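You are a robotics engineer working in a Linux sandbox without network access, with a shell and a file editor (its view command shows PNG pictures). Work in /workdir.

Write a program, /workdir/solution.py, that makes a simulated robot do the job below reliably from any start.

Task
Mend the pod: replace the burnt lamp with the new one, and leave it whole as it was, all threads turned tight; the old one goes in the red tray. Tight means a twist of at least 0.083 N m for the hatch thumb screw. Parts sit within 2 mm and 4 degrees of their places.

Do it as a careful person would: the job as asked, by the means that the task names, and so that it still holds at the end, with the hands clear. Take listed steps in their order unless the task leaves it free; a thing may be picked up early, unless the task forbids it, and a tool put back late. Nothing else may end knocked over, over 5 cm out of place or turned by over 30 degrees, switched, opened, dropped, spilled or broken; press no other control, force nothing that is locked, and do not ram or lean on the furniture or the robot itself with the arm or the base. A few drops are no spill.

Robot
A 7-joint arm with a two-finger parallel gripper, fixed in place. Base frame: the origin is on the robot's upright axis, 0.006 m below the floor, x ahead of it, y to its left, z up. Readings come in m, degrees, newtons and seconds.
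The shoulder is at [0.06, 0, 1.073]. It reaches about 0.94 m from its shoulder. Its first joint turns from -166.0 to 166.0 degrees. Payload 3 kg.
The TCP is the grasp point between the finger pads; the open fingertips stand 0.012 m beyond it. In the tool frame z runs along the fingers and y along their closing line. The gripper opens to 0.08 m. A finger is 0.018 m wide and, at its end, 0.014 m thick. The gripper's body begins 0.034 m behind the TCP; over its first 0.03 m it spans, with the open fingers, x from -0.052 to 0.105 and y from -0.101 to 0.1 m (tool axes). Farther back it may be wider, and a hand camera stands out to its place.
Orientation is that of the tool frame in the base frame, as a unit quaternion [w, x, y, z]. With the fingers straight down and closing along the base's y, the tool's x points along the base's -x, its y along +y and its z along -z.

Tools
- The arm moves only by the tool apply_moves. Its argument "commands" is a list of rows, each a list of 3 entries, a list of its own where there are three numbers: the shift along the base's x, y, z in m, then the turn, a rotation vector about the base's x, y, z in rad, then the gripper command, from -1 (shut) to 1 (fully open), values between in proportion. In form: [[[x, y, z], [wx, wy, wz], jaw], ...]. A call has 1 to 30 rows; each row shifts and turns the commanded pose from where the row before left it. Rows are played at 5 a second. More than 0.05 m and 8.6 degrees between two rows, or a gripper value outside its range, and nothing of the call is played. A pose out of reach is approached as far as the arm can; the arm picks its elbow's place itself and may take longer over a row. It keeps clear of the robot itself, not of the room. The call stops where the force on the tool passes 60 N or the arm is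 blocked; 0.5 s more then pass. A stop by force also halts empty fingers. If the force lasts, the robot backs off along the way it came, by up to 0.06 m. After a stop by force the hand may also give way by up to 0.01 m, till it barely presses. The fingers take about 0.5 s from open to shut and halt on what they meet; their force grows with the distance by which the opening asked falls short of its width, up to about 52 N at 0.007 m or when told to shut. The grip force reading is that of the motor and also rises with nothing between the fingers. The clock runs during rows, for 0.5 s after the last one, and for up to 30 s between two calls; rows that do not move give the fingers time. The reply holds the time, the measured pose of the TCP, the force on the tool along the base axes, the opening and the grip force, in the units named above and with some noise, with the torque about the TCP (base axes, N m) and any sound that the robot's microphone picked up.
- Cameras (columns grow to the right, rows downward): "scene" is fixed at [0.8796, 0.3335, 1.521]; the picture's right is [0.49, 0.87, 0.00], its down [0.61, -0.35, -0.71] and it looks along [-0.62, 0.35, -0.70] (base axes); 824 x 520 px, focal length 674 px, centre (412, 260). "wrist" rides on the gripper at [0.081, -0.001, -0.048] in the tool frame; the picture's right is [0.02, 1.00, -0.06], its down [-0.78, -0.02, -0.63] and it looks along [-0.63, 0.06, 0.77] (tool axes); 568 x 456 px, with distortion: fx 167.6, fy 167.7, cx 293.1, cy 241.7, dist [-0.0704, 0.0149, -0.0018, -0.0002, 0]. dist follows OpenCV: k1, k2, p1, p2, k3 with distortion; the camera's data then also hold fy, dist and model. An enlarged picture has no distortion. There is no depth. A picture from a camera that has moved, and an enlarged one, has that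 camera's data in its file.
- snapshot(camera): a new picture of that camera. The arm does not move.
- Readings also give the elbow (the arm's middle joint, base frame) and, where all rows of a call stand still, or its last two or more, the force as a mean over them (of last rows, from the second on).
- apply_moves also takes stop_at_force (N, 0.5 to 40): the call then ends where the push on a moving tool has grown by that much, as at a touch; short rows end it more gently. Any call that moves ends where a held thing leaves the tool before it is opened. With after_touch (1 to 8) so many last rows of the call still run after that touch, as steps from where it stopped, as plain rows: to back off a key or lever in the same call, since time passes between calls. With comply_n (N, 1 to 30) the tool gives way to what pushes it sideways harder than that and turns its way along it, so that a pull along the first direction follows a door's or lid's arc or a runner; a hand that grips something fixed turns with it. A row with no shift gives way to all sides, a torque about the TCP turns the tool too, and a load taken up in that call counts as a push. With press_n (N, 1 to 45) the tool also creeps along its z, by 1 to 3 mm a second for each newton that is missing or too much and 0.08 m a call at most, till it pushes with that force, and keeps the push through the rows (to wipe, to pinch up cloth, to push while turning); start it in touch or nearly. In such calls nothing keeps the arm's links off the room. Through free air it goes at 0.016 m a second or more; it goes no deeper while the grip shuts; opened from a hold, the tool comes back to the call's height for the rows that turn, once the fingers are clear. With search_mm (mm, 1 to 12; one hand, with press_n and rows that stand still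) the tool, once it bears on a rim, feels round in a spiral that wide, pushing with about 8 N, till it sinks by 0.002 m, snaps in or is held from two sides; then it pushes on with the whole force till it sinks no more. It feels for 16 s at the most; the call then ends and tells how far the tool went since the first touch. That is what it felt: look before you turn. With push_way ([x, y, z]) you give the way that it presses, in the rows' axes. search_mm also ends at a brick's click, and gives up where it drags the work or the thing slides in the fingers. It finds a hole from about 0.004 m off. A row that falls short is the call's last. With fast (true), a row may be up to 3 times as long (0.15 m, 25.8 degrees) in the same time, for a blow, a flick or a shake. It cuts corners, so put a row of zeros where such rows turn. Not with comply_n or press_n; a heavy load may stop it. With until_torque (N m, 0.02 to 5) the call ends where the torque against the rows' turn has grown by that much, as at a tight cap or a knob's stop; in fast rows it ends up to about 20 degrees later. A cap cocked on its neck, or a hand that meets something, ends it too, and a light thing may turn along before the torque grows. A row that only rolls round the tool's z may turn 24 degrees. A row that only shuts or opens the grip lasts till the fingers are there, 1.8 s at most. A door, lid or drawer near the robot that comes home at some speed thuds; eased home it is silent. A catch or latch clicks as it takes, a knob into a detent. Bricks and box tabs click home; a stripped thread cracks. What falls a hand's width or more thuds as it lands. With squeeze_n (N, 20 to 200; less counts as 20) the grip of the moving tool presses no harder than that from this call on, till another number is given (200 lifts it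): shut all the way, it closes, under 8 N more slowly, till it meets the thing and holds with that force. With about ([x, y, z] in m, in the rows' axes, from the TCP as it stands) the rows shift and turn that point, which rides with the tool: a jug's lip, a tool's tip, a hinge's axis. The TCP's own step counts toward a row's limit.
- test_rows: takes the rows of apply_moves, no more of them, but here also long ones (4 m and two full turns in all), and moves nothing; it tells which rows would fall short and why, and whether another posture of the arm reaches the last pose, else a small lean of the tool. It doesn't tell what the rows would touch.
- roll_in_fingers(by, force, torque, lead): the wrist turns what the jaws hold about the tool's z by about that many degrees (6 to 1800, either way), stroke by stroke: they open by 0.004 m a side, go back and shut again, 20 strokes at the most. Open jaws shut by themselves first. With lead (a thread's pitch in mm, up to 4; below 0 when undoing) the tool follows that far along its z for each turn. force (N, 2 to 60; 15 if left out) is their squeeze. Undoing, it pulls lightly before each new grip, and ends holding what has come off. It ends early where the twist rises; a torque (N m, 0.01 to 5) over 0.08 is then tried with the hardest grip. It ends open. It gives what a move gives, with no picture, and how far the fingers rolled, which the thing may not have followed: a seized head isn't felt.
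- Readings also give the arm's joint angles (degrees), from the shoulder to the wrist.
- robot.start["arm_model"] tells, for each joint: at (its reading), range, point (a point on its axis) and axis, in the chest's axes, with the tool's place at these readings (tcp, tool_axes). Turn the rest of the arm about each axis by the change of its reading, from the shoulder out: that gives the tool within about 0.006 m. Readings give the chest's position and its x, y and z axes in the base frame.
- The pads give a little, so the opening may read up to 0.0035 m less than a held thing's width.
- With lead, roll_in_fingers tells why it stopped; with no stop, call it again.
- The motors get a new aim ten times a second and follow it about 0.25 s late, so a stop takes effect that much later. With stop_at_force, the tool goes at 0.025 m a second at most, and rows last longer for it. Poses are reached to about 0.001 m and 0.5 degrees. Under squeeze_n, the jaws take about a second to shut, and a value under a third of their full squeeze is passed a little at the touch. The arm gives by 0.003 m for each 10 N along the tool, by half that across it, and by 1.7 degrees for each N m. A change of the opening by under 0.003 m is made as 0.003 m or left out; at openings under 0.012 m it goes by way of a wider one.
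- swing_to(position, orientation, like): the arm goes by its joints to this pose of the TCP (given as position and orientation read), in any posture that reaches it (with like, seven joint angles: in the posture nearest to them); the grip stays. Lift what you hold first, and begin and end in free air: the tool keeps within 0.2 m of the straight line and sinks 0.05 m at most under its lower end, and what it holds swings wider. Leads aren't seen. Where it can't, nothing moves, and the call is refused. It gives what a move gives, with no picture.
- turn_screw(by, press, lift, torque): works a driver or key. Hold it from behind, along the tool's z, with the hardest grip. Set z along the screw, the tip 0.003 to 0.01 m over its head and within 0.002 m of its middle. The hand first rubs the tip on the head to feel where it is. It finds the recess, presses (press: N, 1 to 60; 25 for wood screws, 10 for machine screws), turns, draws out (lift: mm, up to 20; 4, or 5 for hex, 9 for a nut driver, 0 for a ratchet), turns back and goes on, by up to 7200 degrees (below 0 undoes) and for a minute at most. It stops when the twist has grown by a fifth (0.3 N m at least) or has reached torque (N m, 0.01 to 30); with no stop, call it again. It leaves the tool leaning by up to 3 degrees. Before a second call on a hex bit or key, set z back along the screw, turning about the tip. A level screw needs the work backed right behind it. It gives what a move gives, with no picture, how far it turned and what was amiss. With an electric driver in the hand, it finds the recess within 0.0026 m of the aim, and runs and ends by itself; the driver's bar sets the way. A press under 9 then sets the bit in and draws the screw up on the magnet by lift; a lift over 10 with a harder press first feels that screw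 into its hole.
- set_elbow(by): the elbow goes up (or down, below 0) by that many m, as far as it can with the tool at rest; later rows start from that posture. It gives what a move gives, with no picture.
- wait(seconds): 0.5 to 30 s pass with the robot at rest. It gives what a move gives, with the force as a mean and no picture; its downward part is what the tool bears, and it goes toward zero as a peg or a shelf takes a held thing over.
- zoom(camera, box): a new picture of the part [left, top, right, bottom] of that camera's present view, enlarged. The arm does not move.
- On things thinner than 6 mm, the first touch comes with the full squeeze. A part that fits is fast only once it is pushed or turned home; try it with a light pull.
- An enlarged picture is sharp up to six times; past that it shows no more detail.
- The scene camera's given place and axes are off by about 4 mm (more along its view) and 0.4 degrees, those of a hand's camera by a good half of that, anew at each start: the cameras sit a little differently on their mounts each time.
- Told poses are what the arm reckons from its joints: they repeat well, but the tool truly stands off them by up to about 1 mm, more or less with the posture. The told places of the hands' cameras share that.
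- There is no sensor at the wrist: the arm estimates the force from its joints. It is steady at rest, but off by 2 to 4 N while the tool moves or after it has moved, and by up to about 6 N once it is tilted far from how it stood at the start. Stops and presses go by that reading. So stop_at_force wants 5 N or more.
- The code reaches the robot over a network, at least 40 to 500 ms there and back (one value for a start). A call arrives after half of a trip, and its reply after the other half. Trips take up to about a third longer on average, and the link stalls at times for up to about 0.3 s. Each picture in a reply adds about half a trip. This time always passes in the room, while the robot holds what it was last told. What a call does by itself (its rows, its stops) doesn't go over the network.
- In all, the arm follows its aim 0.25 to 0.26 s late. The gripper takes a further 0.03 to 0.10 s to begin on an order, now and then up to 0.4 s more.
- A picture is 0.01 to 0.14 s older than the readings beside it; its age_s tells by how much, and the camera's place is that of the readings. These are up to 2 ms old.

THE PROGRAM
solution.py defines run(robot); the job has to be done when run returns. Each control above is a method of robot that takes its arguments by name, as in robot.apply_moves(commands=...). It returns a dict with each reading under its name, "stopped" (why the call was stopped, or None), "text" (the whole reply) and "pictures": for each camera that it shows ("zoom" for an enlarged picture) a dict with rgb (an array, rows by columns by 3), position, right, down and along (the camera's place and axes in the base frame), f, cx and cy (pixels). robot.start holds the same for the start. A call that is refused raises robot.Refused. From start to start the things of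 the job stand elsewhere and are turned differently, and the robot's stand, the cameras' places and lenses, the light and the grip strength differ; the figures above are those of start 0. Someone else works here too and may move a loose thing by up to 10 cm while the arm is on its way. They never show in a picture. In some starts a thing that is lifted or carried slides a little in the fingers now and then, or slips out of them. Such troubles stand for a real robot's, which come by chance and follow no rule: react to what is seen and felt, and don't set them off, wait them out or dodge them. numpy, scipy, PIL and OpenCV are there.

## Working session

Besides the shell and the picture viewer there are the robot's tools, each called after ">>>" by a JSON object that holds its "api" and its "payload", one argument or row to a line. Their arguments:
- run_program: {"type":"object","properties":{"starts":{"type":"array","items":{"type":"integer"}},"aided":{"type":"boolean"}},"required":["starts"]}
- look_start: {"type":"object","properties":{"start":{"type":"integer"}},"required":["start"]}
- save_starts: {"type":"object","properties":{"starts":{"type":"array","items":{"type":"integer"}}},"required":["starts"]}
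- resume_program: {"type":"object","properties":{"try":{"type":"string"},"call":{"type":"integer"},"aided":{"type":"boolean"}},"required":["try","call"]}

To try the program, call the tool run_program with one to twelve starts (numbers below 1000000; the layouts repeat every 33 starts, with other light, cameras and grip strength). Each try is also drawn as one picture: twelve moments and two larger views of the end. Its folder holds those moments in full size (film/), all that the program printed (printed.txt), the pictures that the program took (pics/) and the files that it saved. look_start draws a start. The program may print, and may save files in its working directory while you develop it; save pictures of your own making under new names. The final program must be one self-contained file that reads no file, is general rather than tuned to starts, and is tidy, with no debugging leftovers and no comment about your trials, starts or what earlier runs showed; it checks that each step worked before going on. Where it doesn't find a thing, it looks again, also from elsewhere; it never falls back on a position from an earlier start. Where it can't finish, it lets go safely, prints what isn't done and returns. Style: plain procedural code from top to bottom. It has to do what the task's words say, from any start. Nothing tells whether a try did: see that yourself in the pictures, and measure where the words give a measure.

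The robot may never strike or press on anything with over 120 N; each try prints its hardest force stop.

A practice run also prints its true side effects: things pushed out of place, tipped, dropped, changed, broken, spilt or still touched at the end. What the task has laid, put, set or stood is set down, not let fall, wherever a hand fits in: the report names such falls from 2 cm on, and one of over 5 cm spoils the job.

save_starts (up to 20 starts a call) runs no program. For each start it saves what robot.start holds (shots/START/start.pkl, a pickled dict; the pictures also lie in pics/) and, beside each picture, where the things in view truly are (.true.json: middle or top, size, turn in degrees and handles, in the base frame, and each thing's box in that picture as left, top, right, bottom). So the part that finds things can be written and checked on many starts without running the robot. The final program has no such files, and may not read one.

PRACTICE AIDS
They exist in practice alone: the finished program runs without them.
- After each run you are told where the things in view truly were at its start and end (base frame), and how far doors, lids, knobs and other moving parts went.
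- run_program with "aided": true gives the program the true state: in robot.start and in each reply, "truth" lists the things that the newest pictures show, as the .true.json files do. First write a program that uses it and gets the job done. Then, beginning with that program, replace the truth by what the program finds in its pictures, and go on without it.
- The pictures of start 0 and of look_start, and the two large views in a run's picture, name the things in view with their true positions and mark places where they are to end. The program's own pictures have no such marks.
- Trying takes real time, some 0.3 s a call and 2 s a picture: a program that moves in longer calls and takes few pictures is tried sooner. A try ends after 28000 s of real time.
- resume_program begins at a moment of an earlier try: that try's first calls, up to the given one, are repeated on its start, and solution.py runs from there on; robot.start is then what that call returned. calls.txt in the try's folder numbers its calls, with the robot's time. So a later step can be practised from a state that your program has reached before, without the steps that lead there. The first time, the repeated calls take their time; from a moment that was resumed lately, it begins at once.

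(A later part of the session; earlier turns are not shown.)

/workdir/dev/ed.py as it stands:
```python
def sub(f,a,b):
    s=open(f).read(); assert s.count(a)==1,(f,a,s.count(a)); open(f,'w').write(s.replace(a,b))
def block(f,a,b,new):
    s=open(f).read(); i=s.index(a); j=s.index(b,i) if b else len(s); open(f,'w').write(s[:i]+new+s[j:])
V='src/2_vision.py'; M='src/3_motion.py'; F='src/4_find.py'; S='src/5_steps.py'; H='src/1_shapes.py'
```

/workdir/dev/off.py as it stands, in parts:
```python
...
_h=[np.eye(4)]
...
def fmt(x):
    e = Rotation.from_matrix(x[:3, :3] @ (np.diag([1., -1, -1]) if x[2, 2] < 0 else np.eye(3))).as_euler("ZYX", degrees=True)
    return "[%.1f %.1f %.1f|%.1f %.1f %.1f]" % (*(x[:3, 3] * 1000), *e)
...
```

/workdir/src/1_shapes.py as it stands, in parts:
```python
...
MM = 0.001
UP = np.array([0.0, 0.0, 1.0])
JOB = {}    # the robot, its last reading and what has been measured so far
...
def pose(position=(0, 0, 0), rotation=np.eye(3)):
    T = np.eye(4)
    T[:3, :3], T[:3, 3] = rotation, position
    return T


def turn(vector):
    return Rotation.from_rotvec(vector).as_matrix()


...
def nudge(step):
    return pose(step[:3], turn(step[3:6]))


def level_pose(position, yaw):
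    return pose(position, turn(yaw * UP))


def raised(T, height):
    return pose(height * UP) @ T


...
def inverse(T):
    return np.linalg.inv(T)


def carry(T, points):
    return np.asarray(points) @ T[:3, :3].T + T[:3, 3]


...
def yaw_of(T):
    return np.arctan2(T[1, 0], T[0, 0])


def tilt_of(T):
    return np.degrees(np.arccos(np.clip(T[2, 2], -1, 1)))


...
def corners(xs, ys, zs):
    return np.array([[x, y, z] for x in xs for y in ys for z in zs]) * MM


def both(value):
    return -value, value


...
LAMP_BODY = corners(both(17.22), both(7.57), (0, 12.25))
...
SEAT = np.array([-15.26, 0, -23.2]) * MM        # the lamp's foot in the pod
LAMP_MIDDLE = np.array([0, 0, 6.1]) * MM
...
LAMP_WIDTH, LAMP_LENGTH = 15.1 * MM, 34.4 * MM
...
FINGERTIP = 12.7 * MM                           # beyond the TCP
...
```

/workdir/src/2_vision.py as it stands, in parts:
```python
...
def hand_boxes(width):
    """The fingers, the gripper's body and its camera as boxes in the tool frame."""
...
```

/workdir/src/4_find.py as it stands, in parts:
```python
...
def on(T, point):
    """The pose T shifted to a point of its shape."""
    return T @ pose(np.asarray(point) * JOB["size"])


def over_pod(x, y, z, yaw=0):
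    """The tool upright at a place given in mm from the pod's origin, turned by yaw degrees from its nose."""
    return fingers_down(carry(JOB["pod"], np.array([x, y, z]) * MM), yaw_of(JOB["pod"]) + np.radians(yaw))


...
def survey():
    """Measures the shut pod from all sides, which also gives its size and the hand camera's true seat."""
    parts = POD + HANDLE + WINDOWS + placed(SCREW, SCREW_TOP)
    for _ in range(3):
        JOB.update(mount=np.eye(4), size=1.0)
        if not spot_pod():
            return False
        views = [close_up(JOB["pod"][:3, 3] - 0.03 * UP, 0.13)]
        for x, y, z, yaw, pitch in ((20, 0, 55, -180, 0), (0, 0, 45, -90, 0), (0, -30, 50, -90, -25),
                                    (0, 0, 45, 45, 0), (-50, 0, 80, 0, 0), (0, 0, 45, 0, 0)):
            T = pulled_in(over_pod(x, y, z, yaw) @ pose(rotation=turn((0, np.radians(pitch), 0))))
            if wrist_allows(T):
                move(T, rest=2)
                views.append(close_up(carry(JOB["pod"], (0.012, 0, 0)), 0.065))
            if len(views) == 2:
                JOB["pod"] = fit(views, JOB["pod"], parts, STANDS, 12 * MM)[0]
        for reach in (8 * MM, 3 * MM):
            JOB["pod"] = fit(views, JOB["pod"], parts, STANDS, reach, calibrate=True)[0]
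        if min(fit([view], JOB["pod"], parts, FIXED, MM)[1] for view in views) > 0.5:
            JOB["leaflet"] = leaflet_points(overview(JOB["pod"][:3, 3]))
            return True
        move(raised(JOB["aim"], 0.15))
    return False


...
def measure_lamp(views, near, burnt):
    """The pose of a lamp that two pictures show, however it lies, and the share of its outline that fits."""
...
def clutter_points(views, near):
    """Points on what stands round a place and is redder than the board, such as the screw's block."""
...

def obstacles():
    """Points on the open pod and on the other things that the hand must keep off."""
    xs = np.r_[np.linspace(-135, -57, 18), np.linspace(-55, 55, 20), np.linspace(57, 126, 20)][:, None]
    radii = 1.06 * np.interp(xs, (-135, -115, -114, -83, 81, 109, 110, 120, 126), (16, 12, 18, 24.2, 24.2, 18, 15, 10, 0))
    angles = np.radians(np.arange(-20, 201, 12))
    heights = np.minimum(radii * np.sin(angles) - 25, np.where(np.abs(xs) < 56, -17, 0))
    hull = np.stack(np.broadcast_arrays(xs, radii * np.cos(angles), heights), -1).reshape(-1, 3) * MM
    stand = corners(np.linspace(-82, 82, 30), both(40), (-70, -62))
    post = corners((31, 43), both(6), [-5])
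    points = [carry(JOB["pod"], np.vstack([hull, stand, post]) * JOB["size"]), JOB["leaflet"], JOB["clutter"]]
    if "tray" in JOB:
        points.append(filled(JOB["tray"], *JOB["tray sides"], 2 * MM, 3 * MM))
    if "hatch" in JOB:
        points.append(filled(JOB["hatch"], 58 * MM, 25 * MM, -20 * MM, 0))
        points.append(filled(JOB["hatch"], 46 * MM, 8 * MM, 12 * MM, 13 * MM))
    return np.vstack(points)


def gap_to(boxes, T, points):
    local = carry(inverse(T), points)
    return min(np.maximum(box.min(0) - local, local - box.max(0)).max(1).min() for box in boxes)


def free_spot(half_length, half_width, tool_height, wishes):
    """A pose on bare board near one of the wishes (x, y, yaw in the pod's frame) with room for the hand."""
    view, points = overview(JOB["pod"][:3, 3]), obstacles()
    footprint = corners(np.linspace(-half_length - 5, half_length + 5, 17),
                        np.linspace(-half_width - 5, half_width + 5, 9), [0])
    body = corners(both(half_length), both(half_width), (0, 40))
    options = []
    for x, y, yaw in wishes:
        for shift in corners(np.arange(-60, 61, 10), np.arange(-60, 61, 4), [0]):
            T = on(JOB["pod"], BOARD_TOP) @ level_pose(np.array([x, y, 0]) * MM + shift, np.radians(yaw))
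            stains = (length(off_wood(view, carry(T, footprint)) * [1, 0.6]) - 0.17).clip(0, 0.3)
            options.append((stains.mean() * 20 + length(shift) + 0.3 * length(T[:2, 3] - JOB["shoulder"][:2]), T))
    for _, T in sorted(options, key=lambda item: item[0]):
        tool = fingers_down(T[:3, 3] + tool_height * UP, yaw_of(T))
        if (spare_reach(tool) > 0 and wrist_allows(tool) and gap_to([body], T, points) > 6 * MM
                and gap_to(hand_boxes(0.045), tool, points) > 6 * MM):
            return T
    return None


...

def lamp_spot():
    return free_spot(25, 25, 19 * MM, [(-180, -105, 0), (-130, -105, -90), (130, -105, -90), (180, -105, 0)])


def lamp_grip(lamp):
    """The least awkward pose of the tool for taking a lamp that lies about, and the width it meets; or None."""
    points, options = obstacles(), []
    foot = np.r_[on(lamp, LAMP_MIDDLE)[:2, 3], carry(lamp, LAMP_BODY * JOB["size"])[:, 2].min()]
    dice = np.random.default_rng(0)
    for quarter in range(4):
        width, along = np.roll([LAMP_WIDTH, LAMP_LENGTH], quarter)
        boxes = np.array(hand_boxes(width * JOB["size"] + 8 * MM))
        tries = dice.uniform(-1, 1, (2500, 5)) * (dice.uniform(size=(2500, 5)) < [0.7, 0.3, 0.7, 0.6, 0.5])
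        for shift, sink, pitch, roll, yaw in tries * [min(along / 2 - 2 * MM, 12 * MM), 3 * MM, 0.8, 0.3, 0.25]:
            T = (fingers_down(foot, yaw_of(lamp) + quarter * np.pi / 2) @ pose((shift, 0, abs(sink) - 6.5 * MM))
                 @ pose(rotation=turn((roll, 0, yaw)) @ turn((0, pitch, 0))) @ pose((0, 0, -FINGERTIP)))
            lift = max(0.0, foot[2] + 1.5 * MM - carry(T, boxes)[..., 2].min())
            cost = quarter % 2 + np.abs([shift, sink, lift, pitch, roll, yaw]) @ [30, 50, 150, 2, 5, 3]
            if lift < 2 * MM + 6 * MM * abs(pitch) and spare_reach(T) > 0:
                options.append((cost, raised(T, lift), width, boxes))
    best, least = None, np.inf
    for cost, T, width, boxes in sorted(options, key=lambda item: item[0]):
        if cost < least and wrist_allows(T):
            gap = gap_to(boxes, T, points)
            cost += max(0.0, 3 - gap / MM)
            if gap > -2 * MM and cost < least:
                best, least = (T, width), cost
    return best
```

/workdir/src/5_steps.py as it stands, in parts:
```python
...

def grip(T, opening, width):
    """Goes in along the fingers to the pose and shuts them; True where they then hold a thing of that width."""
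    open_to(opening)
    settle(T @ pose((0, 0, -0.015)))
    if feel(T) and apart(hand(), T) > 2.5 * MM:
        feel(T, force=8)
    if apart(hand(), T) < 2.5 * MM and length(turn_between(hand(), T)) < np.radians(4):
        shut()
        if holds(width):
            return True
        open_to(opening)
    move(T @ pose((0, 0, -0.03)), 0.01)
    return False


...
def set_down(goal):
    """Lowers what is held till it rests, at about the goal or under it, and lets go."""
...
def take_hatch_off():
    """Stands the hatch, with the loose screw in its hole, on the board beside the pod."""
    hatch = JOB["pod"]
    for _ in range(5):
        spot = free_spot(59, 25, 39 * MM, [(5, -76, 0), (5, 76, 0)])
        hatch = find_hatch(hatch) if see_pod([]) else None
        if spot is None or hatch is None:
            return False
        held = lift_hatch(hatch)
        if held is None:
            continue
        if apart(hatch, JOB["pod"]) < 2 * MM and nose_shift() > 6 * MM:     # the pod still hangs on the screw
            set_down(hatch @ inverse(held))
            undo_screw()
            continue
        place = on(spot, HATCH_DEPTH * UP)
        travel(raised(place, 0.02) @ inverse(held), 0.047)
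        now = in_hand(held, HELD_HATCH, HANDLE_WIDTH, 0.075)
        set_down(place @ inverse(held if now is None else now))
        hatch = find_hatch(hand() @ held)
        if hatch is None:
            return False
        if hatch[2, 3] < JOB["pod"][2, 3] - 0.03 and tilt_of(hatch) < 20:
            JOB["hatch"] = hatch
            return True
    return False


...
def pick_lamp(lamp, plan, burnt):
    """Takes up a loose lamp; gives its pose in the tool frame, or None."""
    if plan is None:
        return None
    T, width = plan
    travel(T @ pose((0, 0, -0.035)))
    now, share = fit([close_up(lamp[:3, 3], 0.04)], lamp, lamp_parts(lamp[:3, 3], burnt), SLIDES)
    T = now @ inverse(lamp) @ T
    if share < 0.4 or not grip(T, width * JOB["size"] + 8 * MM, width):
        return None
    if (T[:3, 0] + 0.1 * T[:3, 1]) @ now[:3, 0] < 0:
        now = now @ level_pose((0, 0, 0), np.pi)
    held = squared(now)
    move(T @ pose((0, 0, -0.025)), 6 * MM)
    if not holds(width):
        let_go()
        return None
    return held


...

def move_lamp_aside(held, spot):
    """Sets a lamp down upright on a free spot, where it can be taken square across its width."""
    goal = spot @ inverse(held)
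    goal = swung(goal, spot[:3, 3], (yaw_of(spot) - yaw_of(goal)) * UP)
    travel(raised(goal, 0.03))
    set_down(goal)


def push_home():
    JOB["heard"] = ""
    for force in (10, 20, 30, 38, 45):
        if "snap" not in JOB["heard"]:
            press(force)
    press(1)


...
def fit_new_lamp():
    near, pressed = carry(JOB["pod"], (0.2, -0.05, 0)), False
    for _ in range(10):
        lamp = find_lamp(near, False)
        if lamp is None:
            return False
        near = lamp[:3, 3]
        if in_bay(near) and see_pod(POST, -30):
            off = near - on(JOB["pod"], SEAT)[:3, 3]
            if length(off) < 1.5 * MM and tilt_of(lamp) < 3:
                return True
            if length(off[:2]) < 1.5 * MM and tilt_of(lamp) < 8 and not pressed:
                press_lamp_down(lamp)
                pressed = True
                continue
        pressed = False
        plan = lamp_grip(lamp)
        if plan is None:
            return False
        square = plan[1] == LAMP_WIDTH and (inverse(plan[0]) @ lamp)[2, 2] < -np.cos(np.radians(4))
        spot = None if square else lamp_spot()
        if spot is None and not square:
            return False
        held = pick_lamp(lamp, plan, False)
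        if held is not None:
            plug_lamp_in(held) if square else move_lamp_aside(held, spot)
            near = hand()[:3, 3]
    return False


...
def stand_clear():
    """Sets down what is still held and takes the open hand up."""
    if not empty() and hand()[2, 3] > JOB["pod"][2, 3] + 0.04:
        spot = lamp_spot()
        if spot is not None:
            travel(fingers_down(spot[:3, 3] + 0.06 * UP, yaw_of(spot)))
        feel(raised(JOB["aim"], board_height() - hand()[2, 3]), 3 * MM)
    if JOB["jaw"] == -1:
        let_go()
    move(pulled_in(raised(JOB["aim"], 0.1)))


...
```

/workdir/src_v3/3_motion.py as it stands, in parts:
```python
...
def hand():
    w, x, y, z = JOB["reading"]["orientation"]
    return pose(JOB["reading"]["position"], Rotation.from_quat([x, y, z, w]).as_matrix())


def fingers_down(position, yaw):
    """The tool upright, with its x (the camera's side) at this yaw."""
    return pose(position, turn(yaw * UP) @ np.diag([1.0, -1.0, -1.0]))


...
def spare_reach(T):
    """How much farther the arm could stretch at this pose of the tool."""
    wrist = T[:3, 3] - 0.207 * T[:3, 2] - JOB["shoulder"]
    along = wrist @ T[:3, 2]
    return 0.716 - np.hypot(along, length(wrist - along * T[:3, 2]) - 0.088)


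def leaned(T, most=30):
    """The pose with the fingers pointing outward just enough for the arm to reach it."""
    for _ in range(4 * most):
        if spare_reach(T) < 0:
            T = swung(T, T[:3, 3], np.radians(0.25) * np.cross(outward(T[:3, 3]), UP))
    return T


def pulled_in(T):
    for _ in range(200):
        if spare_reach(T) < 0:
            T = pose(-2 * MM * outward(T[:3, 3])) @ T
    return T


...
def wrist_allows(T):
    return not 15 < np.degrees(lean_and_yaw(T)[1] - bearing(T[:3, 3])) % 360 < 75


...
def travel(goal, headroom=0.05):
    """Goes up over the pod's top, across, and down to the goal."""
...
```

```bash
cd /workdir && cat > /tmp/e.py <<'E'
exec(open('dev/ed.py').read())
block(F,'def obstacles','    if "tray" in JOB:\n        points.append','''def obstacles():
    """Points on the open pod and on the other things that the hand must keep off."""
    xs = np.r_[np.linspace(-135, -57, 18), np.linspace(57, 126, 20)][:, None]
    radii = np.interp(xs, (-135, -115, -114, -83, 81, 109, 110, 120, 126), (17, 13, 19, 25.6, 25.6, 19, 16, 10.5, 0))
    angles = np.radians(np.arange(-20, 201, 12))
    hull = np.stack(np.broadcast_arrays(xs, radii * np.cos(angles), radii * np.sin(angles) - 25), -1) * MM
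    lips = corners(np.linspace(-55, 55, 23), (-25, -20, 20, 25), (-30, -18))
    floor = corners(np.linspace(-55, 55, 12), (-10, 0, 10), [-31])
    socket = corners(np.linspace(-17, 17, 8), (-7, 0, 7), [0]) + SEAT
    blade = corners(np.linspace(-9, 9, 5), [0], [6.5]) + SEAT
    post = corners((31, 37, 43), (-6, 0, 6), (-25, -15, -5))
    stand = corners(np.linspace(-82, 82, 30), both(40), (-70, -62))
    pod = np.vstack([hull.reshape(-1, 3), lips, floor, socket, blade, post, stand])
    points = [carry(JOB["pod"], pod * JOB["size"]), JOB["leaflet"], JOB["clutter"]]
''')
block(F,'def lamp_grip','    best, least = None','''def lamp_grip(lamp):
    """The least awkward pose of the tool for taking a lamp that lies about, the width it meets and its opening."""
    points, options, dice = obstacles(), [], np.random.default_rng(0)
    middle = level_pose(on(lamp, LAMP_MIDDLE)[:3, 3], yaw_of(lamp)) @ nudge((0, 0, 0, 0, -np.arcsin(lamp[2, 0]), 0))
    extents = np.ptp(carry(inverse(middle) @ lamp, LAMP_BODY * JOB["size"]), axis=0)
    ground = carry(lamp, LAMP_BODY * JOB["size"])[:, 2].min()
    for quarter in range(4):
        width = LAMP_LENGTH if quarter % 2 else LAMP_WIDTH
        along, opening = extents[quarter % 2], extents[1 - quarter % 2] + 8 * MM
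        boxes = np.array(hand_boxes(opening))
        square = middle @ fingers_down((0, 0, 6.5 * MM - extents[2] / 2), quarter * np.pi / 2)
        slant = (np.arctan2(*(inverse(square) @ lamp)[2:0:-1, 1 - quarter % 2]) + np.pi / 4) % (np.pi / 2) - np.pi / 4
        tries = dice.uniform(-1, 1, (2500, 6)) * (dice.uniform(size=(2500, 6)) < [0.7, 0.3, 0.7, 0.6, 0.5, 0.7])
        for shift, sink, pitch, roll, yaw, lag in tries * [min(along / 2 - 2 * MM, 12 * MM), 3 * MM, 0.8, 0.3, 0.25, 1]:
            lean = turn((roll + slant * (1 - abs(lag)), 0, yaw)) @ turn((0, pitch, 0))
            T = square @ pose((shift, 0, abs(sink)), lean) @ pose((0, 0, -FINGERTIP))
            lift = max(0.0, ground + 1.5 * MM - carry(T, boxes)[..., 2].min())
            cost = quarter % 2 + np.abs([shift, sink, lift, pitch, roll, yaw, slant * lag]) @ [30, 50, 150, 2, 5, 3, 1]
            if lift < 2 * MM + 6 * MM * abs(pitch) and spare_reach(T) > 0:
                options.append((cost, raised(T, lift), width, opening, boxes))
''')
sub(F,'for cost, T, width, boxes in sorted','for cost, T, width, opening, boxes in sorted')
sub(F,'best, least = (T, width), cost','best, least = (T, width, opening), cost')
sub(S,'    T, width = plan\n','    T, width, opening = plan\n')
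sub(S,'grip(T, width * JOB["size"] + 8 * MM, width)','grip(T, opening, width)')
E
python /tmp/e.py; cat > dev/t52.py <<'E'
exec(open('/workdir/dev/off.py').read())
cases=pickle.load(open('/tmp/bay.pkl','rb'))
for name,a,vs,tr,job in cases:
    JOB.update(job); c=np.array(tr[0]); t=time.time()
    _h[0]=vs[1]['hand']; JOB['reading']={'joint angles':[0]*6+[JOB['wrist middle']-115],'width':.03}
    T,sh=measure_lamp(vs,on(JOB['pod'],SEAT+LAMP_MIDDLE)[:3,3],True)
    JOB['clutter']=clutter_points(vs,T[:3,3])
    p=lamp_grip(T); P=inverse(JOB['pod'])
    print(name,'%.2f'%sh,fmt(P@on(T,LAMP_MIDDLE)),p and (fmt(P@p[0]@pose((0,0,FINGERTIP))),p[1],round(p[2],4),round(gap_to(hand_boxes(p[2]),p[0],obstacles())*1000,1)),'%.1fs'%(time.time()-t))
E
python dev/t52.py
```

```text
start45 0.86 [-40.4 0.9 -18.7|90.9 -16.2 -0.5] ('[-40.3 0.9 -18.4|0.9 -0.0 0.2]', 0.0344, np.float64(0.0426), np.float64(-0.4)) 11.4s
start46 0.79 [-8.5 11.6 -17.7|0.2 -0.2 50.8] ('[-8.5 11.6 -20.9|-179.8 0.2 10.1]', 0.0151, np.float64(0.0271), np.float64(0.8)) 4.1s
start47 0.91 [11.8 -4.8 -18.5|52.3 18.5 -14.4] ('[5.2 -13.3 -16.4|57.1 3.5 0.7]', 0.0151, np.float64(0.0259), np.float64(0.4)) 3.0s
start49 0.82 [-15.2 -2.5 -13.7|-179.6 2.3 -24.6] ('[-15.1 -2.5 -15.8|-89.6 -0.0 -2.4]', 0.0344, np.float64(0.0423), np.float64(3.0)) 3.5s
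start50 0.87 [-22.6 0.6 -13.7|177.9 15.8 -0.2] ('[-17.8 0.4 -12.0|177.9 15.8 -0.0]', 0.0151, np.float64(0.0232), np.float64(3.2)) 1.8s
start51 0.78 [-16.9 -9.9 -17.7|-179.9 -0.0 -41.7] ('[-16.9 -8.4 -17.2|-89.9 27.8 -0.0]', 0.0344, np.float64(0.0434), np.float64(1.9)) 5.9s
start52 0.78 [20.4 -1.1 -19.5|106.9 20.9 -1.6] None 3.3s
start52 0.30 [23.4 4.0 -7.3|91.4 -0.0 0.0] ('[23.4 4.0 -7.0|-178.6 -0.0 -0.0]', 0.0344, np.float64(0.0433), np.float64(11.1)) 2.6s
start53 0.78 [-19.3 -12.3 -17.6|-179.9 0.2 57.3] ('[-19.3 -12.3 -18.8|0.1 -0.2 14.4]', 0.0151, np.float64(0.0266), np.float64(1.0)) 7.2s
start54 0.88 [-20.8 -0.3 -13.4|1.5 -14.7 -0.1] ('[-16.5 -0.2 -11.7|1.5 -14.7 -0.1]', 0.0151, np.float64(0.0225), np.float64(3.1)) 1.6s
start55 0.85 [-35.7 9.3 -18.7|-174.0 8.8 35.7] ('[-26.2 10.3 -22.4|-177.3 9.1 10.5]', 0.0151, np.float64(0.0272), np.float64(0.1)) 6.2s
start56 0.73 [-20.9 9.8 -17.6|0.1 -0.2 -43.3] ('[-20.9 9.8 -20.8|-89.9 0.0 -5.7]', 0.0344, np.float64(0.0426), np.float64(0.0)) 4.1s
start57 0.83 [10.8 6.3 -18.5|163.5 -8.3 32.5] ('[0.4 9.4 -19.4|175.9 2.0 17.3]', 0.0151, np.float64(0.0268), np.float64(-0.9)) 7.0s
```

```bash
cd /workdir && cat > /tmp/e.py <<'E'
exec(open('dev/ed.py').read())
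sub(H,'def level_pose(','''def pitched(T, angle):
    return T @ pose(rotation=turn((0, angle, 0)))


def level_pose(''')
sub(F,'''middle = level_pose(on(lamp, LAMP_MIDDLE)[:3, 3], yaw_of(lamp)) @ nudge((0, 0, 0, 0, -np.arcsin(lamp[2, 0]), 0))''',
'''middle = pitched(level_pose(on(lamp, LAMP_MIDDLE)[:3, 3], yaw_of(lamp)), -np.arcsin(lamp[2, 0]))''')
sub(F,'pulled_in(over_pod(x, y, z, yaw) @ pose(rotation=turn((0, np.radians(pitch), 0))))','pulled_in(pitched(over_pod(x, y, z, yaw), np.radians(pitch)))')
sub(F,'def lamp_grip(lamp):','def lamp_grip(lamp, to_right=False):')
sub(F,'''            if lift < 2 * MM + 6 * MM''','''            cost += 8 * to_right * T[:3, 2] @ lamp[:3, 2] - 2 * to_right * (quarter % 2)
            if lift < 2 * MM + 6 * MM''')
sub(F,'def free_spot(half_length, half_width, tool_height, wishes):','def free_spot(half_length, half_width, tool, wishes):')
sub(F,'''with room for the hand."""
    view, points''','''with room for the tool over it."""
    view, points''')
sub(F,'''        tool = fingers_down(T[:3, 3] + tool_height * UP, yaw_of(T))
        if (spare_reach(tool) > 0 and wrist_allows(tool) and gap_to([body], T, points) > 6 * MM
                and gap_to(hand_boxes(0.045), tool, points) > 6 * MM):''','''        if (spare_reach(T @ tool) > 0 and wrist_allows(T @ tool) and gap_to([body], T, points) > 6 * MM
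                and gap_to(hand_boxes(0.045), T @ tool, points) > 6 * MM):''')
block(F,'def lamp_spot','def lamp_grip','''def lamp_spot(tool):
    return free_spot(25, 25, tool, [(-180, -105, 0), (-130, -105, -90), (130, -105, -90), (180, -105, 0)])


def righting(held):
    """The tool's pose over a spot that sets a held lamp on it, as upright as the board leaves the hand room for."""
    tool = pitched(fingers_down((0, 0, 0), 0), np.clip(np.arctan2(held[0, 2], -held[2, 2]), -0.35, 0.75))
    body = carry(tool @ held, LAMP_BODY * JOB["size"])
    return pose(-np.r_[body[:, :2].mean(0), body[:, 2].min()]) @ tool


''')
sub(S,'free_spot(59, 25, 39 * MM,','free_spot(59, 25, fingers_down(39 * MM * UP, 0),')
block(S,'def move_lamp_aside','def push_home','''def move_lamp_aside(held, spot):
    """Sets a lamp down on a free spot, where it can be taken anew."""
    goal = spot @ righting(held)
    travel(raised(goal, 0.03), 0.06)
    set_down(goal)


''')
sub(S,'plan = lamp_grip(lamp)','plan = lamp_grip(lamp, to_right=tilt_of(lamp) > 45)')
sub(S,'spot = None if square else lamp_spot()','spot = None if square else lamp_spot(righting(inverse(plan[0]) @ lamp))')
sub(S,'spot = lamp_spot()','spot = lamp_spot(fingers_down(0.02 * UP, 0))')
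E
python /tmp/e.py; cat dev/t41.py; cat dev/skip.txt;  dev/lg 027_start54 '#18[0-9] ' '#218' 'fit[0-9]' | cut -c1-150 | head -90
```

```text
exec(open('/workdir/dev/off.py').read())
import re, multiprocessing as mp
def case(a):
    d,k=a
    rng=np.random.default_rng(k+int(d.split('start')[-1])*100)
    JOB.update(pickle.load(open(glob.glob(d+'/job_*fit_new_lamp.pkl')[0],'rb'))); JOB['wrist middle']=-45.
    _h[0]=JOB['aim']; JOB['clutter']=np.zeros((0,3))
    t=open(d+'/log.txt').read(); l=re.search(r'TRUE new lamp (\[.*?\]) (\S+)',t)
    p=np.array(eval(l.group(1))); p[2]-=0.0061
    for _ in range(100):
        a=rng.uniform(0,2*np.pi); L=level_pose(p+rng.uniform(.04,.1)*np.array([np.cos(a),np.sin(a),0]),rng.uniform(0,np.pi))
        q=carry(inverse(JOB['pod'])@L,LAMP_BODY*1.1)/MM; h=carry(inverse(JOB['hatch'])@L,LAMP_BODY*1.1)/MM
        if not ((abs(q[:,0])<83)&(abs(q[:,1])<41)).any() and not ((abs(h[:,0])<58)&(abs(h[:,1])<25)).any(): break
    c=carry(inverse(JOB['pod']),L[:3,3])/MM
    r=lamp_grip(L)
    g=None if r is None else gap_to(hand_boxes(r[1]*JOB['size']+8*MM),r[0],obstacles())/MM
    return d[5:],c[:2].round(),round(np.degrees(yaw_of(L)-yaw_of(JOB['pod']))%180),g,round(spare_reach(fingers_down(L[:3,3]+.019*UP,0))/MM)
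ds=[d for d in sorted(glob.glob('runs/02[234]_*')) if glob.glob(d+'/job_*fit_new_lamp.pkl')]
with mp.Pool(2) as P: R=P.map(case,[(d,k) for d in ds for k in range(12)])
print(len(R),sum(r[3] is None for r in R),sum(r[3] is not None and r[3]<1 for r in R))
for r in R:
    if r[3] is None or r[3]<1: print(r)
on over_pod board_height grounds lookouts chroma off_wood behind_pod filled obstacles gap_to run press roll overview two_views patches in_bay behind_leaflet lamp_patches let_go follow_pod
 lamp_parts clutter_points #181 appl[22] t502 pod[7.5 15.9 189.4|-95.7 0.1 0.2] F [0.5 0.2 -0.9] T [0.15 -0.19 -0.09] w26.0 
 < free_spot [405.4 618.2 742.9|-80.5]
 < lamp_spot [405.4 618.2 742.9|-80.5]
 > pick_lamp #182
 #183 appl[23] t508 pod[218.4 -53.8 -16.0|19.8 -5.2 0.1] F [-1.0 0.7 -0.2] T [-0.16 -0.43 -0.11] w26.0 
 > grip #184
 #185 appl[2] t509 pod[218.3 -53.8 -16.1|20.3 -5.2 0.0] F [-0.6 0.7 0.0] T [-0.17 -0.41 -0.12] w22.0 
 #186 appl[4] t510 pod[220.3 -53.0 -36.0|20.3 -5.2 0.0] F [0.7 0.9 0.3] T [-0.09 -0.24 0.13] w22.0 
 #187 appl[3] t512 pod[220.9 -52.2 -35.7|19.7 -5.2 0.1] F [-0.1 0.6 0.2] T [-0.09 -0.31 0.09] w22.0 
 #188 appl[3] t513 pod[221.3 -51.3 -35.6|19.7 -5.3 0.0] F [0.1 -0.7 -1.1] T [0.11 -0.26 0.14] w22.0 
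 #189 appl[3] t514 pod[221.6 -50.9 -35.9|20.1 -5.7 0.0] F [-0.3 0.2 -0.2] T [0.09 -0.27 0.19] w22.0 
 #190 appl[3] t515 pod[221.7 -50.9 -35.9|20.1 -5.7 0.0] F [-0.4 0.3 -0.2] T [0.07 -0.28 0.17] w22.0 
 #191 appl[10 6] t518 pod[223.5 -49.9 -51.0|20.1 -5.7 0.0] F [-0.9 0.4 -0.3] T [-0.03 -0.47 0.26] w22.0 
 #192 appl[2 20] t520 pod[223.6 -50.0 -50.9|20.1 -5.7 0.0] F [-0.8 0.3 -0.4] T [-0.01 -0.44 0.26] w14.3 
 #193 appl[2 200] t521 pod[223.6 -49.9 -50.9|20.1 -5.7 0.0] F [-0.9 0.3 -0.3] T [-0.01 -0.46 0.27] w13.6 
 < grip True
 > squared #193
 < squared [-0.9 -0.0 18.9|0.0 -5.7 -0.0]
 #194 appl[6] t523 pod[221.2 -50.7 -25.6|20.1 -5.7 0.0] F [0.5 -0.4 -1.7] T [0.04 -0.23 0.07] w13.6 
 TRUE new lamp [0.487 0.687 0.774] -151.0 0 [0.768 0.78]
 < pick_lamp [-0.9 -0.0 18.9|0.0 -5.7 -0.0]
 > move_lamp_aside #194
 #195 appl[3] t526 pod[220.8 -50.2 31.3|20.2 -5.7 -0.1] F [0.0 -0.6 0.0] T [0.03 -0.11 0.09] w0.0 ['stopped INJECTED: left the tool']
 TRUE new lamp [0.491 0.69 0.749] -151.0 0 [0.743 0.755]
 > set_down #195
 #196 appl[2] t527 pod[220.8 -50.2 31.2|20.2 -5.7 -0.1] F [-0.1 -0.6 0.0] T [0.04 -0.14 0.07] w0.0 
 #197 appl[2] t528 pod[221.3 -50.3 31.4|20.2 -5.7 -0.1] F [-0.2 -0.4 -0.5] T [0.02 -0.12 0.04] w26.0 
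 #198 appl[4] t529 pod[219.3 -51.6 56.5|20.2 -5.7 -0.1] F [0.4 0.6 -0.5] T [0.13 0.0 0.03] w26.0 
 < set_down None
 < move_lamp_aside None
 > find_lamp #198
 #199 appl[24] t535 pod[213.8 -57.7 129.8|-111.5 0.3 0.1] F [-0.6 0.1 -0.4] T [-0.03 -0.32 0.13] w26.0 
 #201 appl[8] t537 pod[204.0 -42.3 49.8|-81.7] F [0.1 -0.5 0.1] T [0.05 -0.33 0.02] w26.0 
 #203 appl[19] t542 pod[201.5 -63.8 49.6|28.3 0.0 -0.1] F [-1.3 0.4 0.5] T [-0.18 -0.13 0.05] w26.0 
 < measure_lamp ([490.7 689.9 743.0|29.7] 0.9536)
 < find_lamp [490.7 689.9 743.0|29.7]
 < lamp_grip ([489.7 689.3 762.2|29.7 -5.7 0.0] 0.0151)
 > lamp_spot #204
 > free_spot #204
 #205 appl[22] t548 pod[8.3 17.4 190.5|-95.4 0.3 0.2] F [-0.4 0.1 -1.2] T [-0.16 -0.16 -0.05] w26.0 
 < free_spot [405.4 618.2 742.9|-80.5]
 < lamp_spot [405.4 618.2 742.9|-80.5]
 > pick_lamp #206
 #207 appl[23] t554 pod[220.8 -51.2 -15.7|19.8 -5.5 0.2] F [-0.1 0.2 -1.2] T [0.09 -0.08 -0.05] w26.0 
 TRUE new lamp [0.481 0.765 0.749] -151.0 0 [0.743 0.755]
 < pick_lamp None
 > find_lamp #208
 #209 appl[27] t560 pod[216.2 -59.7 130.6|-111.8 0.2 -0.1] F [1.4 0.5 -0.3] T [-0.16 -0.08 -0.1] w26.0 
 #211 appl[5] t562 pod[211.9 -65.9 130.9|-111.8 0.2 -0.1] F [0.1 -0.7 0.2] T [-0.04] w26.0 
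 #213 appl[13] t566 pod[8.8 -82.7 130.8|-99.7 0.2 -0.0] F [0.1 -0.6 -2.1] T [-0.06 -0.06 -0.12] w26.0 
 #215 appl[13] t569 pod[-197.3 -21.3 130.7|-80.7 0.3 -0.1] F [-0.2 -0.1 0.2] T [0.1 -0.18 0.08] w26.0 
 #217 appl[13] t573 pod[-8.6 80.4 131.0|-92.5 0.1 0.2] F [0.2 -0.4 -0.2] T [0.02 -0.09 0.06] w26.0 
 < find_lamp None
 < fit_new_lamp False
 > stand_clear #218
```

```bash
cd /workdir && cat > /tmp/e.py <<'E'
exec(open('dev/ed.py').read())
sub(M,'''def leaned(T, most=30):
    """The pose with the fingers pointing outward just enough for the arm to reach it."""
    for _ in range(4 * most):
''','''def leaned(T):
    """The pose with the fingers pointing outward just enough for the arm to reach it, by 45 degrees at most."""
    for _ in range(180):
''')
E
python /tmp/e.py; grep -n "leaned(.*, [0-9]*)" src/*.py | grep -v fingers_down; sed -i "s/hand_boxes(r\[1\]\*JOB\['size'\]+8\*MM)/hand_boxes(r[2])/; s/runs\/02\[234\]_/runs\/02[45]_/; s/range(12)\]/range(8)]/" dev/t41.py; time OMP_NUM_THREADS=1 python dev/t41.py
```

```text
src/5_steps.py:280:        travel(leaned(raised(goal, 0.03)), 0)
184 4 2
('024_start18', array([138.,  10.]), 25, np.float64(-0.9883828104407522), -16)
('024_start18', array([169.,  30.]), 17, None, -45)
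('025_start27', array([156.,  70.]), 103, np.float64(-0.08362367197038353), -43)
('025_start27', array([183., 111.]), 119, None, -93)
('025_start48', array([245.,  58.]), 13, None, -106)
('025_start81', array([299.,  67.]), 84, None, -135)
real	0m56.838s
user	1m50.063s
sys	0m0.164s
```

```bash
cd /workdir && echo " righting squared" >> dev/skip.txt && INJ='{"scrap_burnt_lamp":(4,90),"fit_new_lamp":(100,340),"stop":"put_hatch_back","seed":0}' python dev/build.py
```

```text
(no output)
```

>>> {"api": "run_program", "payload": {
  "starts": [45,46,47,49,50,51,52,53,54,55,56,57],
  "aided": true
}}

```text
start 45: the program ran to its end; ended at 796 s after 331 calls; force stops 0; side effects: none; picture: runs/029_start45/film.png
truly, at the start (base frame, m): pod hatch middle [0.631, 0.42, 0.81], turned -42.0 degrees; new lamp middle [0.716, 0.242, 0.749], turned -162.0 degrees; hatch thumb screw middle [0.659, 0.395, 0.817], turned -120.0 degrees; red tray top [0.458, 0.585, 0.746], turned 50.0 degrees
truly, at the end (base frame, m): pod hatch middle [0.578, 0.355, 0.762], turned -43.0 degrees; new lamp middle [0.62, 0.43, 0.799], turned -43.0 degrees; hatch thumb screw middle [0.605, 0.33, 0.768], turned -60.0 degrees; burnt lamp middle [0.457, 0.587, 0.753], turned 0.0 degrees; red tray top [0.457, 0.586, 0.746], turned 50.0 degrees; engine pod middle [0.627, 0.423, 0.779], turned -43.0 degrees; engine pod board middle [0.63, 0.403, 0.745], turned -39.0 degrees; red tray middle [0.457, 0.586, 0.75], turned 50.0 degrees; engine pod leaflet middle [0.84, 0.62, 0.866], turned -23.0 degrees
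Not done: put the hatch back; tighten the thumb screw
calls 329 sim 796 cpu 51

start 46: the program ran to its end; ended at 1018 s after 468 calls; force stops 0; side effects: none; picture: runs/029_start46/film.png
truly, at the start (base frame, m): pod hatch middle [0.265, 0.674, 0.823], turned 20.0 degrees; new lamp middle [0.517, 0.643, 0.762], turned -11.0 degrees; hatch thumb screw middle [0.301, 0.687, 0.829], turned 177.0 degrees; red tray top [0.036, 0.701, 0.76], turned -75.0 degrees; red tray middle [0.036, 0.701, 0.764], turned -75.0 degrees
truly, at the end (base frame, m): pod hatch middle [0.309, 0.592, 0.775], turned 19.0 degrees; new lamp middle [0.425, 0.613, 0.762], turned -161.0 degrees; hatch thumb screw middle [0.344, 0.604, 0.781], turned -24.0 degrees; burnt lamp middle [0.037, 0.697, 0.766], turned 10.0 degrees; red tray top [0.037, 0.694, 0.76], turned -75.0 degrees; engine pod middle [0.264, 0.665, 0.792], turned 19.0 degrees; engine pod board middle [0.281, 0.667, 0.758], turned 8.0 degrees; engine pod leaflet middle [0.27, 0.944, 0.879], turned 17.0 degrees; red tray middle [0.037, 0.694, 0.764], turned -75.0 degrees
Not done: fit the new lamp; put the hatch back; tighten the thumb screw
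calls 466 sim 1018 cpu 68

start 47: the program ran to its end; ended at 529 s after 195 calls; force stops 0; side effects: ep burnt was dropped, not set down; picture: runs/029_start47/film.png
truly, at the start (base frame, m): pod hatch middle [0.325, 0.753, 0.823], turned -10.0 degrees; new lamp middle [0.51, 0.614, 0.752], turned 1.0 degrees; hatch thumb screw middle [0.362, 0.746, 0.829], turned -10.0 degrees; red tray top [0.042, 0.782, 0.759], turned 93.0 degrees; red tray middle [0.042, 0.782, 0.763], turned 93.0 degrees; engine pod middle [0.32, 0.753, 0.792], turned -10.0 degrees
truly, at the end (base frame, m): pod hatch middle [0.292, 0.675, 0.774], turned -13.0 degrees; new lamp middle [0.51, 0.614, 0.752], turned 1.0 degrees; hatch thumb screw middle [0.329, 0.666, 0.78], turned 2.0 degrees; burnt lamp middle [0.19, 0.9, 0.752], turned 122.0 degrees; red tray top [0.041, 0.784, 0.759], turned 94.0 degrees; engine pod middle [0.321, 0.753, 0.792], turned -13.0 degrees; engine pod board middle [0.304, 0.756, 0.758], turned 3.0 degrees; red tray middle [0.041, 0.784, 0.763], turned 94.0 degrees; engine pod leaflet middle [0.377, 1.04, 0.878], turned 5.0 degrees
Not done: put the burnt lamp in the red tray; fit the new lamp; put the hatch back; tighten the thumb screw
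calls 194 sim 529 cpu 23

start 49: the program ran to its end; ended at 616 s after 287 calls; force stops 0; side effects: none; picture: runs/029_start49/film.png
truly, at the start (base frame, m): pod hatch middle [0.675, 0.397, 0.816], turned -67.0 degrees; new lamp middle [0.77, 0.187, 0.756], turned 85.0 degrees; hatch thumb screw middle [0.689, 0.362, 0.823], turned 39.0 degrees; red tray top [0.559, 0.595, 0.754], turned -137.0 degrees; red tray middle [0.559, 0.595, 0.758], turned -137.0 degrees; engine pod middle [0.673, 0.401, 0.786], turned -67.0 degrees
truly, at the end (base frame, m): pod hatch middle [0.593, 0.377, 0.768], turned -66.0 degrees; new lamp middle [0.67, 0.411, 0.805], turned 113.0 degrees; hatch thumb screw middle [0.608, 0.343, 0.774], turned -153.0 degrees; burnt lamp middle [0.561, 0.593, 0.76], turned -50.0 degrees; red tray top [0.56, 0.595, 0.754], turned -137.0 degrees; engine pod middle [0.674, 0.401, 0.786], turned -67.0 degrees; engine pod board middle [0.688, 0.398, 0.752], turned -47.0 degrees; red tray middle [0.56, 0.595, 0.758], turned -137.0 degrees; engine pod leaflet middle [0.861, 0.603, 0.873], turned -49.0 degrees
Not done: put the hatch back; tighten the thumb screw
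calls 285 sim 616 cpu 46

start 50: the program ran to its end; ended at 1028 s after 438 calls; force stops 0; side effects: none; picture: runs/029_start50/film.png
truly, at the start (base frame, m): pod hatch middle [0.303, 0.725, 0.813], turned -9.0 degrees; new lamp middle [0.579, 0.602, 0.753], turned -63.0 degrees; hatch thumb screw middle [0.341, 0.719, 0.82], turned -9.0 degrees; red tray top [0.08, 0.734, 0.75], turned -121.0 degrees
truly, at the end (base frame, m): pod hatch middle [0.292, 0.641, 0.765], turned -10.0 degrees; new lamp middle [0.289, 0.726, 0.803], turned 169.0 degrees; hatch thumb screw middle [0.329, 0.634, 0.771], turned -80.0 degrees; burnt lamp middle [0.08, 0.736, 0.758], turned -40.0 degrees; red tray top [0.08, 0.735, 0.75], turned -121.0 degrees; engine pod middle [0.299, 0.724, 0.783], turned -11.0 degrees; engine pod board middle [0.3, 0.693, 0.749], turned -3.0 degrees; red tray middle [0.08, 0.735, 0.755], turned -121.0 degrees; engine pod leaflet middle [0.4, 0.953, 0.87], turned -1.0 degrees
Not done: put the hatch back; tighten the thumb screw
calls 436 sim 1028 cpu 68

start 51: the program ran to its end; ended at 566 s after 236 calls; force stops 0; side effects: ep lamp was dropped, not set down; picture: runs/029_start51/film.png
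truly, at the start (base frame, m): pod hatch middle [0.297, 0.732, 0.808], turned -8.0 degrees; new lamp middle [0.508, 0.676, 0.746], turned 169.0 degrees; hatch thumb screw middle [0.335, 0.727, 0.816], turned -126.0 degrees; engine pod middle [0.293, 0.733, 0.777], turned -8.0 degrees; engine pod board middle [0.274, 0.708, 0.742], turned 4.0 degrees
truly, at the end (base frame, m): pod hatch middle [0.282, 0.649, 0.759], turned -8.0 degrees; new lamp middle [0.326, 0.687, 0.758], turned -100.0 degrees; hatch thumb screw middle [0.32, 0.644, 0.765], turned -20.0 degrees; burnt lamp middle [0.031, 0.743, 0.75], turned 170.0 degrees; red tray top [0.044, 0.742, 0.744], turned -103.0 degrees; engine pod middle [0.293, 0.733, 0.777], turned -8.0 degrees; engine pod board middle [0.274, 0.708, 0.742], turned 4.0 degrees; red tray middle [0.044, 0.742, 0.748], turned -103.0 degrees; engine pod leaflet middle [0.246, 1.01, 0.863], turned -15.0 degrees
Not done: fit the new lamp; put the hatch back; tighten the thumb screw
calls 234 sim 566 cpu 41

start 52: the program ran to its end; ended at 506 s after 205 calls; force stops 0; side effects: none; picture: runs/029_start52/film.png
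truly, at the start (base frame, m): pod hatch middle [0.706, 0.421, 0.811], turned -27.0 degrees; new lamp middle [0.794, 0.224, 0.749], turned -22.0 degrees; hatch thumb screw middle [0.74, 0.404, 0.818], turned 125.0 degrees; red tray top [0.545, 0.606, 0.747], turned 116.0 degrees
truly, at the end (base frame, m): pod hatch middle [0.662, 0.348, 0.762], turned -28.0 degrees; new lamp middle [0.734, 0.328, 0.749], turned 63.0 degrees; hatch thumb screw middle [0.696, 0.331, 0.768], turned -85.0 degrees; burnt lamp middle [0.532, 0.609, 0.753], turned -9.0 degrees; red tray top [0.545, 0.607, 0.747], turned 116.0 degrees; engine pod middle [0.701, 0.423, 0.78], turned -27.0 degrees; engine pod board middle [0.691, 0.427, 0.745], turned -43.0 degrees; red tray middle [0.545, 0.607, 0.75], turned 116.0 degrees; engine pod leaflet middle [0.843, 0.729, 0.867], turned -40.0 degrees
Not done: fit the new lamp; put the hatch back; tighten the thumb screw
calls 203 sim 506 cpu 30

start 53: the program ran to its end; ended at 591 s after 224 calls; force stops 0; side effects: none; picture: runs/029_start53/film.png
truly, at the start (base frame, m): pod hatch middle [0.23, 0.671, 0.814], turned -18.0 degrees; new lamp middle [0.491, 0.635, 0.753], turned 146.0 degrees; hatch thumb screw middle [0.266, 0.659, 0.821], turned 99.0 degrees; engine pod middle [0.226, 0.672, 0.784], turned -18.0 degrees; engine pod board middle [0.256, 0.653, 0.749], turned -5.0 degrees
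truly, at the end (base frame, m): pod hatch middle [0.202, 0.589, 0.766], turned -19.0 degrees; new lamp middle [0.246, 0.837, 0.745], turned -78.0 degrees; hatch thumb screw middle [0.238, 0.577, 0.772], turned 50.0 degrees; burnt lamp middle [0.014, 0.742, 0.757], turned -60.0 degrees; red tray top [0.02, 0.731, 0.751], turned -59.0 degrees; engine pod middle [0.221, 0.671, 0.784], turned -19.0 degrees; engine pod board middle [0.252, 0.655, 0.749], turned -5.0 degrees; red tray middle [0.02, 0.731, 0.755], turned -59.0 degrees; engine pod leaflet middle [0.206, 0.96, 0.87], turned 8.0 degrees
Not done: fit the new lamp; put the hatch back; tighten the thumb screw
calls 222 sim 591 cpu 18

start 54: the program ran to its end; ended at 1151 s after 524 calls; force stops 0; side effects: none; picture: runs/029_start54/film.png
truly, at the start (base frame, m): pod hatch middle [0.258, 0.699, 0.807], turned 10.0 degrees; new lamp middle [0.49, 0.686, 0.749], turned -151.0 degrees; hatch thumb screw middle [0.293, 0.705, 0.813], turned 10.0 degrees; red tray top [-0.011, 0.761, 0.747], turned 108.0 degrees; engine pod middle [0.254, 0.698, 0.778], turned 10.0 degrees
truly, at the end (base frame, m): pod hatch middle [0.278, 0.631, 0.761], turned 8.0 degrees; new lamp middle [0.245, 0.698, 0.797], turned 8.0 degrees; hatch thumb screw middle [0.314, 0.636, 0.767], turned -169.0 degrees; burnt lamp middle [-0.009, 0.776, 0.753], turned 110.0 degrees; red tray top [-0.01, 0.773, 0.747], turned 109.0 degrees; engine pod middle [0.257, 0.709, 0.778], turned 8.0 degrees; engine pod board middle [0.247, 0.704, 0.746], turned -3.0 degrees; red tray middle [-0.01, 0.773, 0.751], turned 109.0 degrees; engine pod leaflet middle [0.162, 1.017, 0.866], turned 0.0 degrees
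Not done: fit the new lamp; put the hatch back; tighten the thumb screw
calls 522 sim 1151 cpu 82

start 55: the program ran to its end; ended at 667 s after 297 calls; force stops 0; side effects: none; picture: runs/029_start55/film.png
truly, at the start (base frame, m): pod hatch middle [0.212, 0.732, 0.821], turned -7.0 degrees; new lamp middle [0.417, 0.566, 0.752], turned -146.0 degrees; hatch thumb screw middle [0.249, 0.727, 0.828], turned 73.0 degrees; red tray top [0.001, 0.739, 0.759], turned -29.0 degrees; red tray middle [0.001, 0.739, 0.764], turned -29.0 degrees
truly, at the end (base frame, m): pod hatch middle [0.206, 0.643, 0.774], turned -11.0 degrees; new lamp middle [0.198, 0.733, 0.811], turned -7.0 degrees; hatch thumb screw middle [0.242, 0.637, 0.78], turned -51.0 degrees; burnt lamp middle [-0.015, 0.741, 0.766], turned 170.0 degrees; red tray top [0.002, 0.741, 0.759], turned -29.0 degrees; engine pod middle [0.208, 0.732, 0.791], turned -7.0 degrees; engine pod board middle [0.211, 0.701, 0.758], turned 0.0 degrees; red tray middle [0.002, 0.741, 0.764], turned -29.0 degrees; engine pod leaflet middle [0.242, 0.989, 0.878], turned -1.0 degrees
Not done: put the hatch back; tighten the thumb screw
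calls 295 sim 667 cpu 39

start 56: the program ran to its end; ended at 479 s after 196 calls; force stops 0; side effects: ep burnt was dropped, not set down; picture: runs/029_start56/film.png
truly, at the start (base frame, m): pod hatch middle [0.267, 0.744, 0.807], turned 5.0 degrees; new lamp middle [0.497, 0.661, 0.746], turned -52.0 degrees; hatch thumb screw middle [0.305, 0.747, 0.813], turned -159.0 degrees; red tray top [0.047, 0.776, 0.744], turned -81.0 degrees
truly, at the end (base frame, m): pod hatch middle [0.281, 0.66, 0.758], turned 5.0 degrees; new lamp middle [0.496, 0.661, 0.746], turned -52.0 degrees; hatch thumb screw middle [0.318, 0.664, 0.765], turned 109.0 degrees; burnt lamp middle [0.202, 0.856, 0.737], turned 92.0 degrees; red tray top [0.047, 0.776, 0.744], turned -81.0 degrees; engine pod middle [0.263, 0.743, 0.776], turned 5.0 degrees; engine pod leaflet middle [0.184, 1.016, 0.863], turned 11.0 degrees; engine pod board middle [0.291, 0.727, 0.742], turned 2.0 degrees; red tray middle [0.047, 0.776, 0.748], turned -81.0 degrees
Not done: put the burnt lamp in the red tray; fit the new lamp; put the hatch back; tighten the thumb screw
calls 195 sim 479 cpu 22

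start 57: the program ran to its end; ended at 622 s after 242 calls; force stops 0; side effects: none; picture: runs/029_start57/film.png
truly, at the start (base frame, m): pod hatch middle [0.621, 0.403, 0.814], turned -28.0 degrees; new lamp middle [0.753, 0.15, 0.756], turned 19.0 degrees; hatch thumb screw middle [0.653, 0.386, 0.821], turned -28.0 degrees; red tray top [0.45, 0.546, 0.753], turned 168.0 degrees; red tray middle [0.45, 0.546, 0.757], turned 168.0 degrees
truly, at the end (base frame, m): pod hatch middle [0.589, 0.33, 0.768], turned -28.0 degrees; new lamp middle [0.609, 0.409, 0.804], turned 152.0 degrees; hatch thumb screw middle [0.621, 0.313, 0.774], turned 147.0 degrees; burnt lamp middle [0.451, 0.547, 0.759], turned -10.0 degrees; red tray top [0.451, 0.546, 0.753], turned 169.0 degrees; engine pod middle [0.617, 0.405, 0.785], turned -28.0 degrees; engine pod board middle [0.608, 0.371, 0.752], turned -40.0 degrees; red tray middle [0.451, 0.546, 0.757], turned 169.0 degrees; engine pod leaflet middle [0.833, 0.569, 0.874], turned -56.0 degrees
Not done: put the hatch back; tighten the thumb screw
calls 240 sim 622 cpu 20
```

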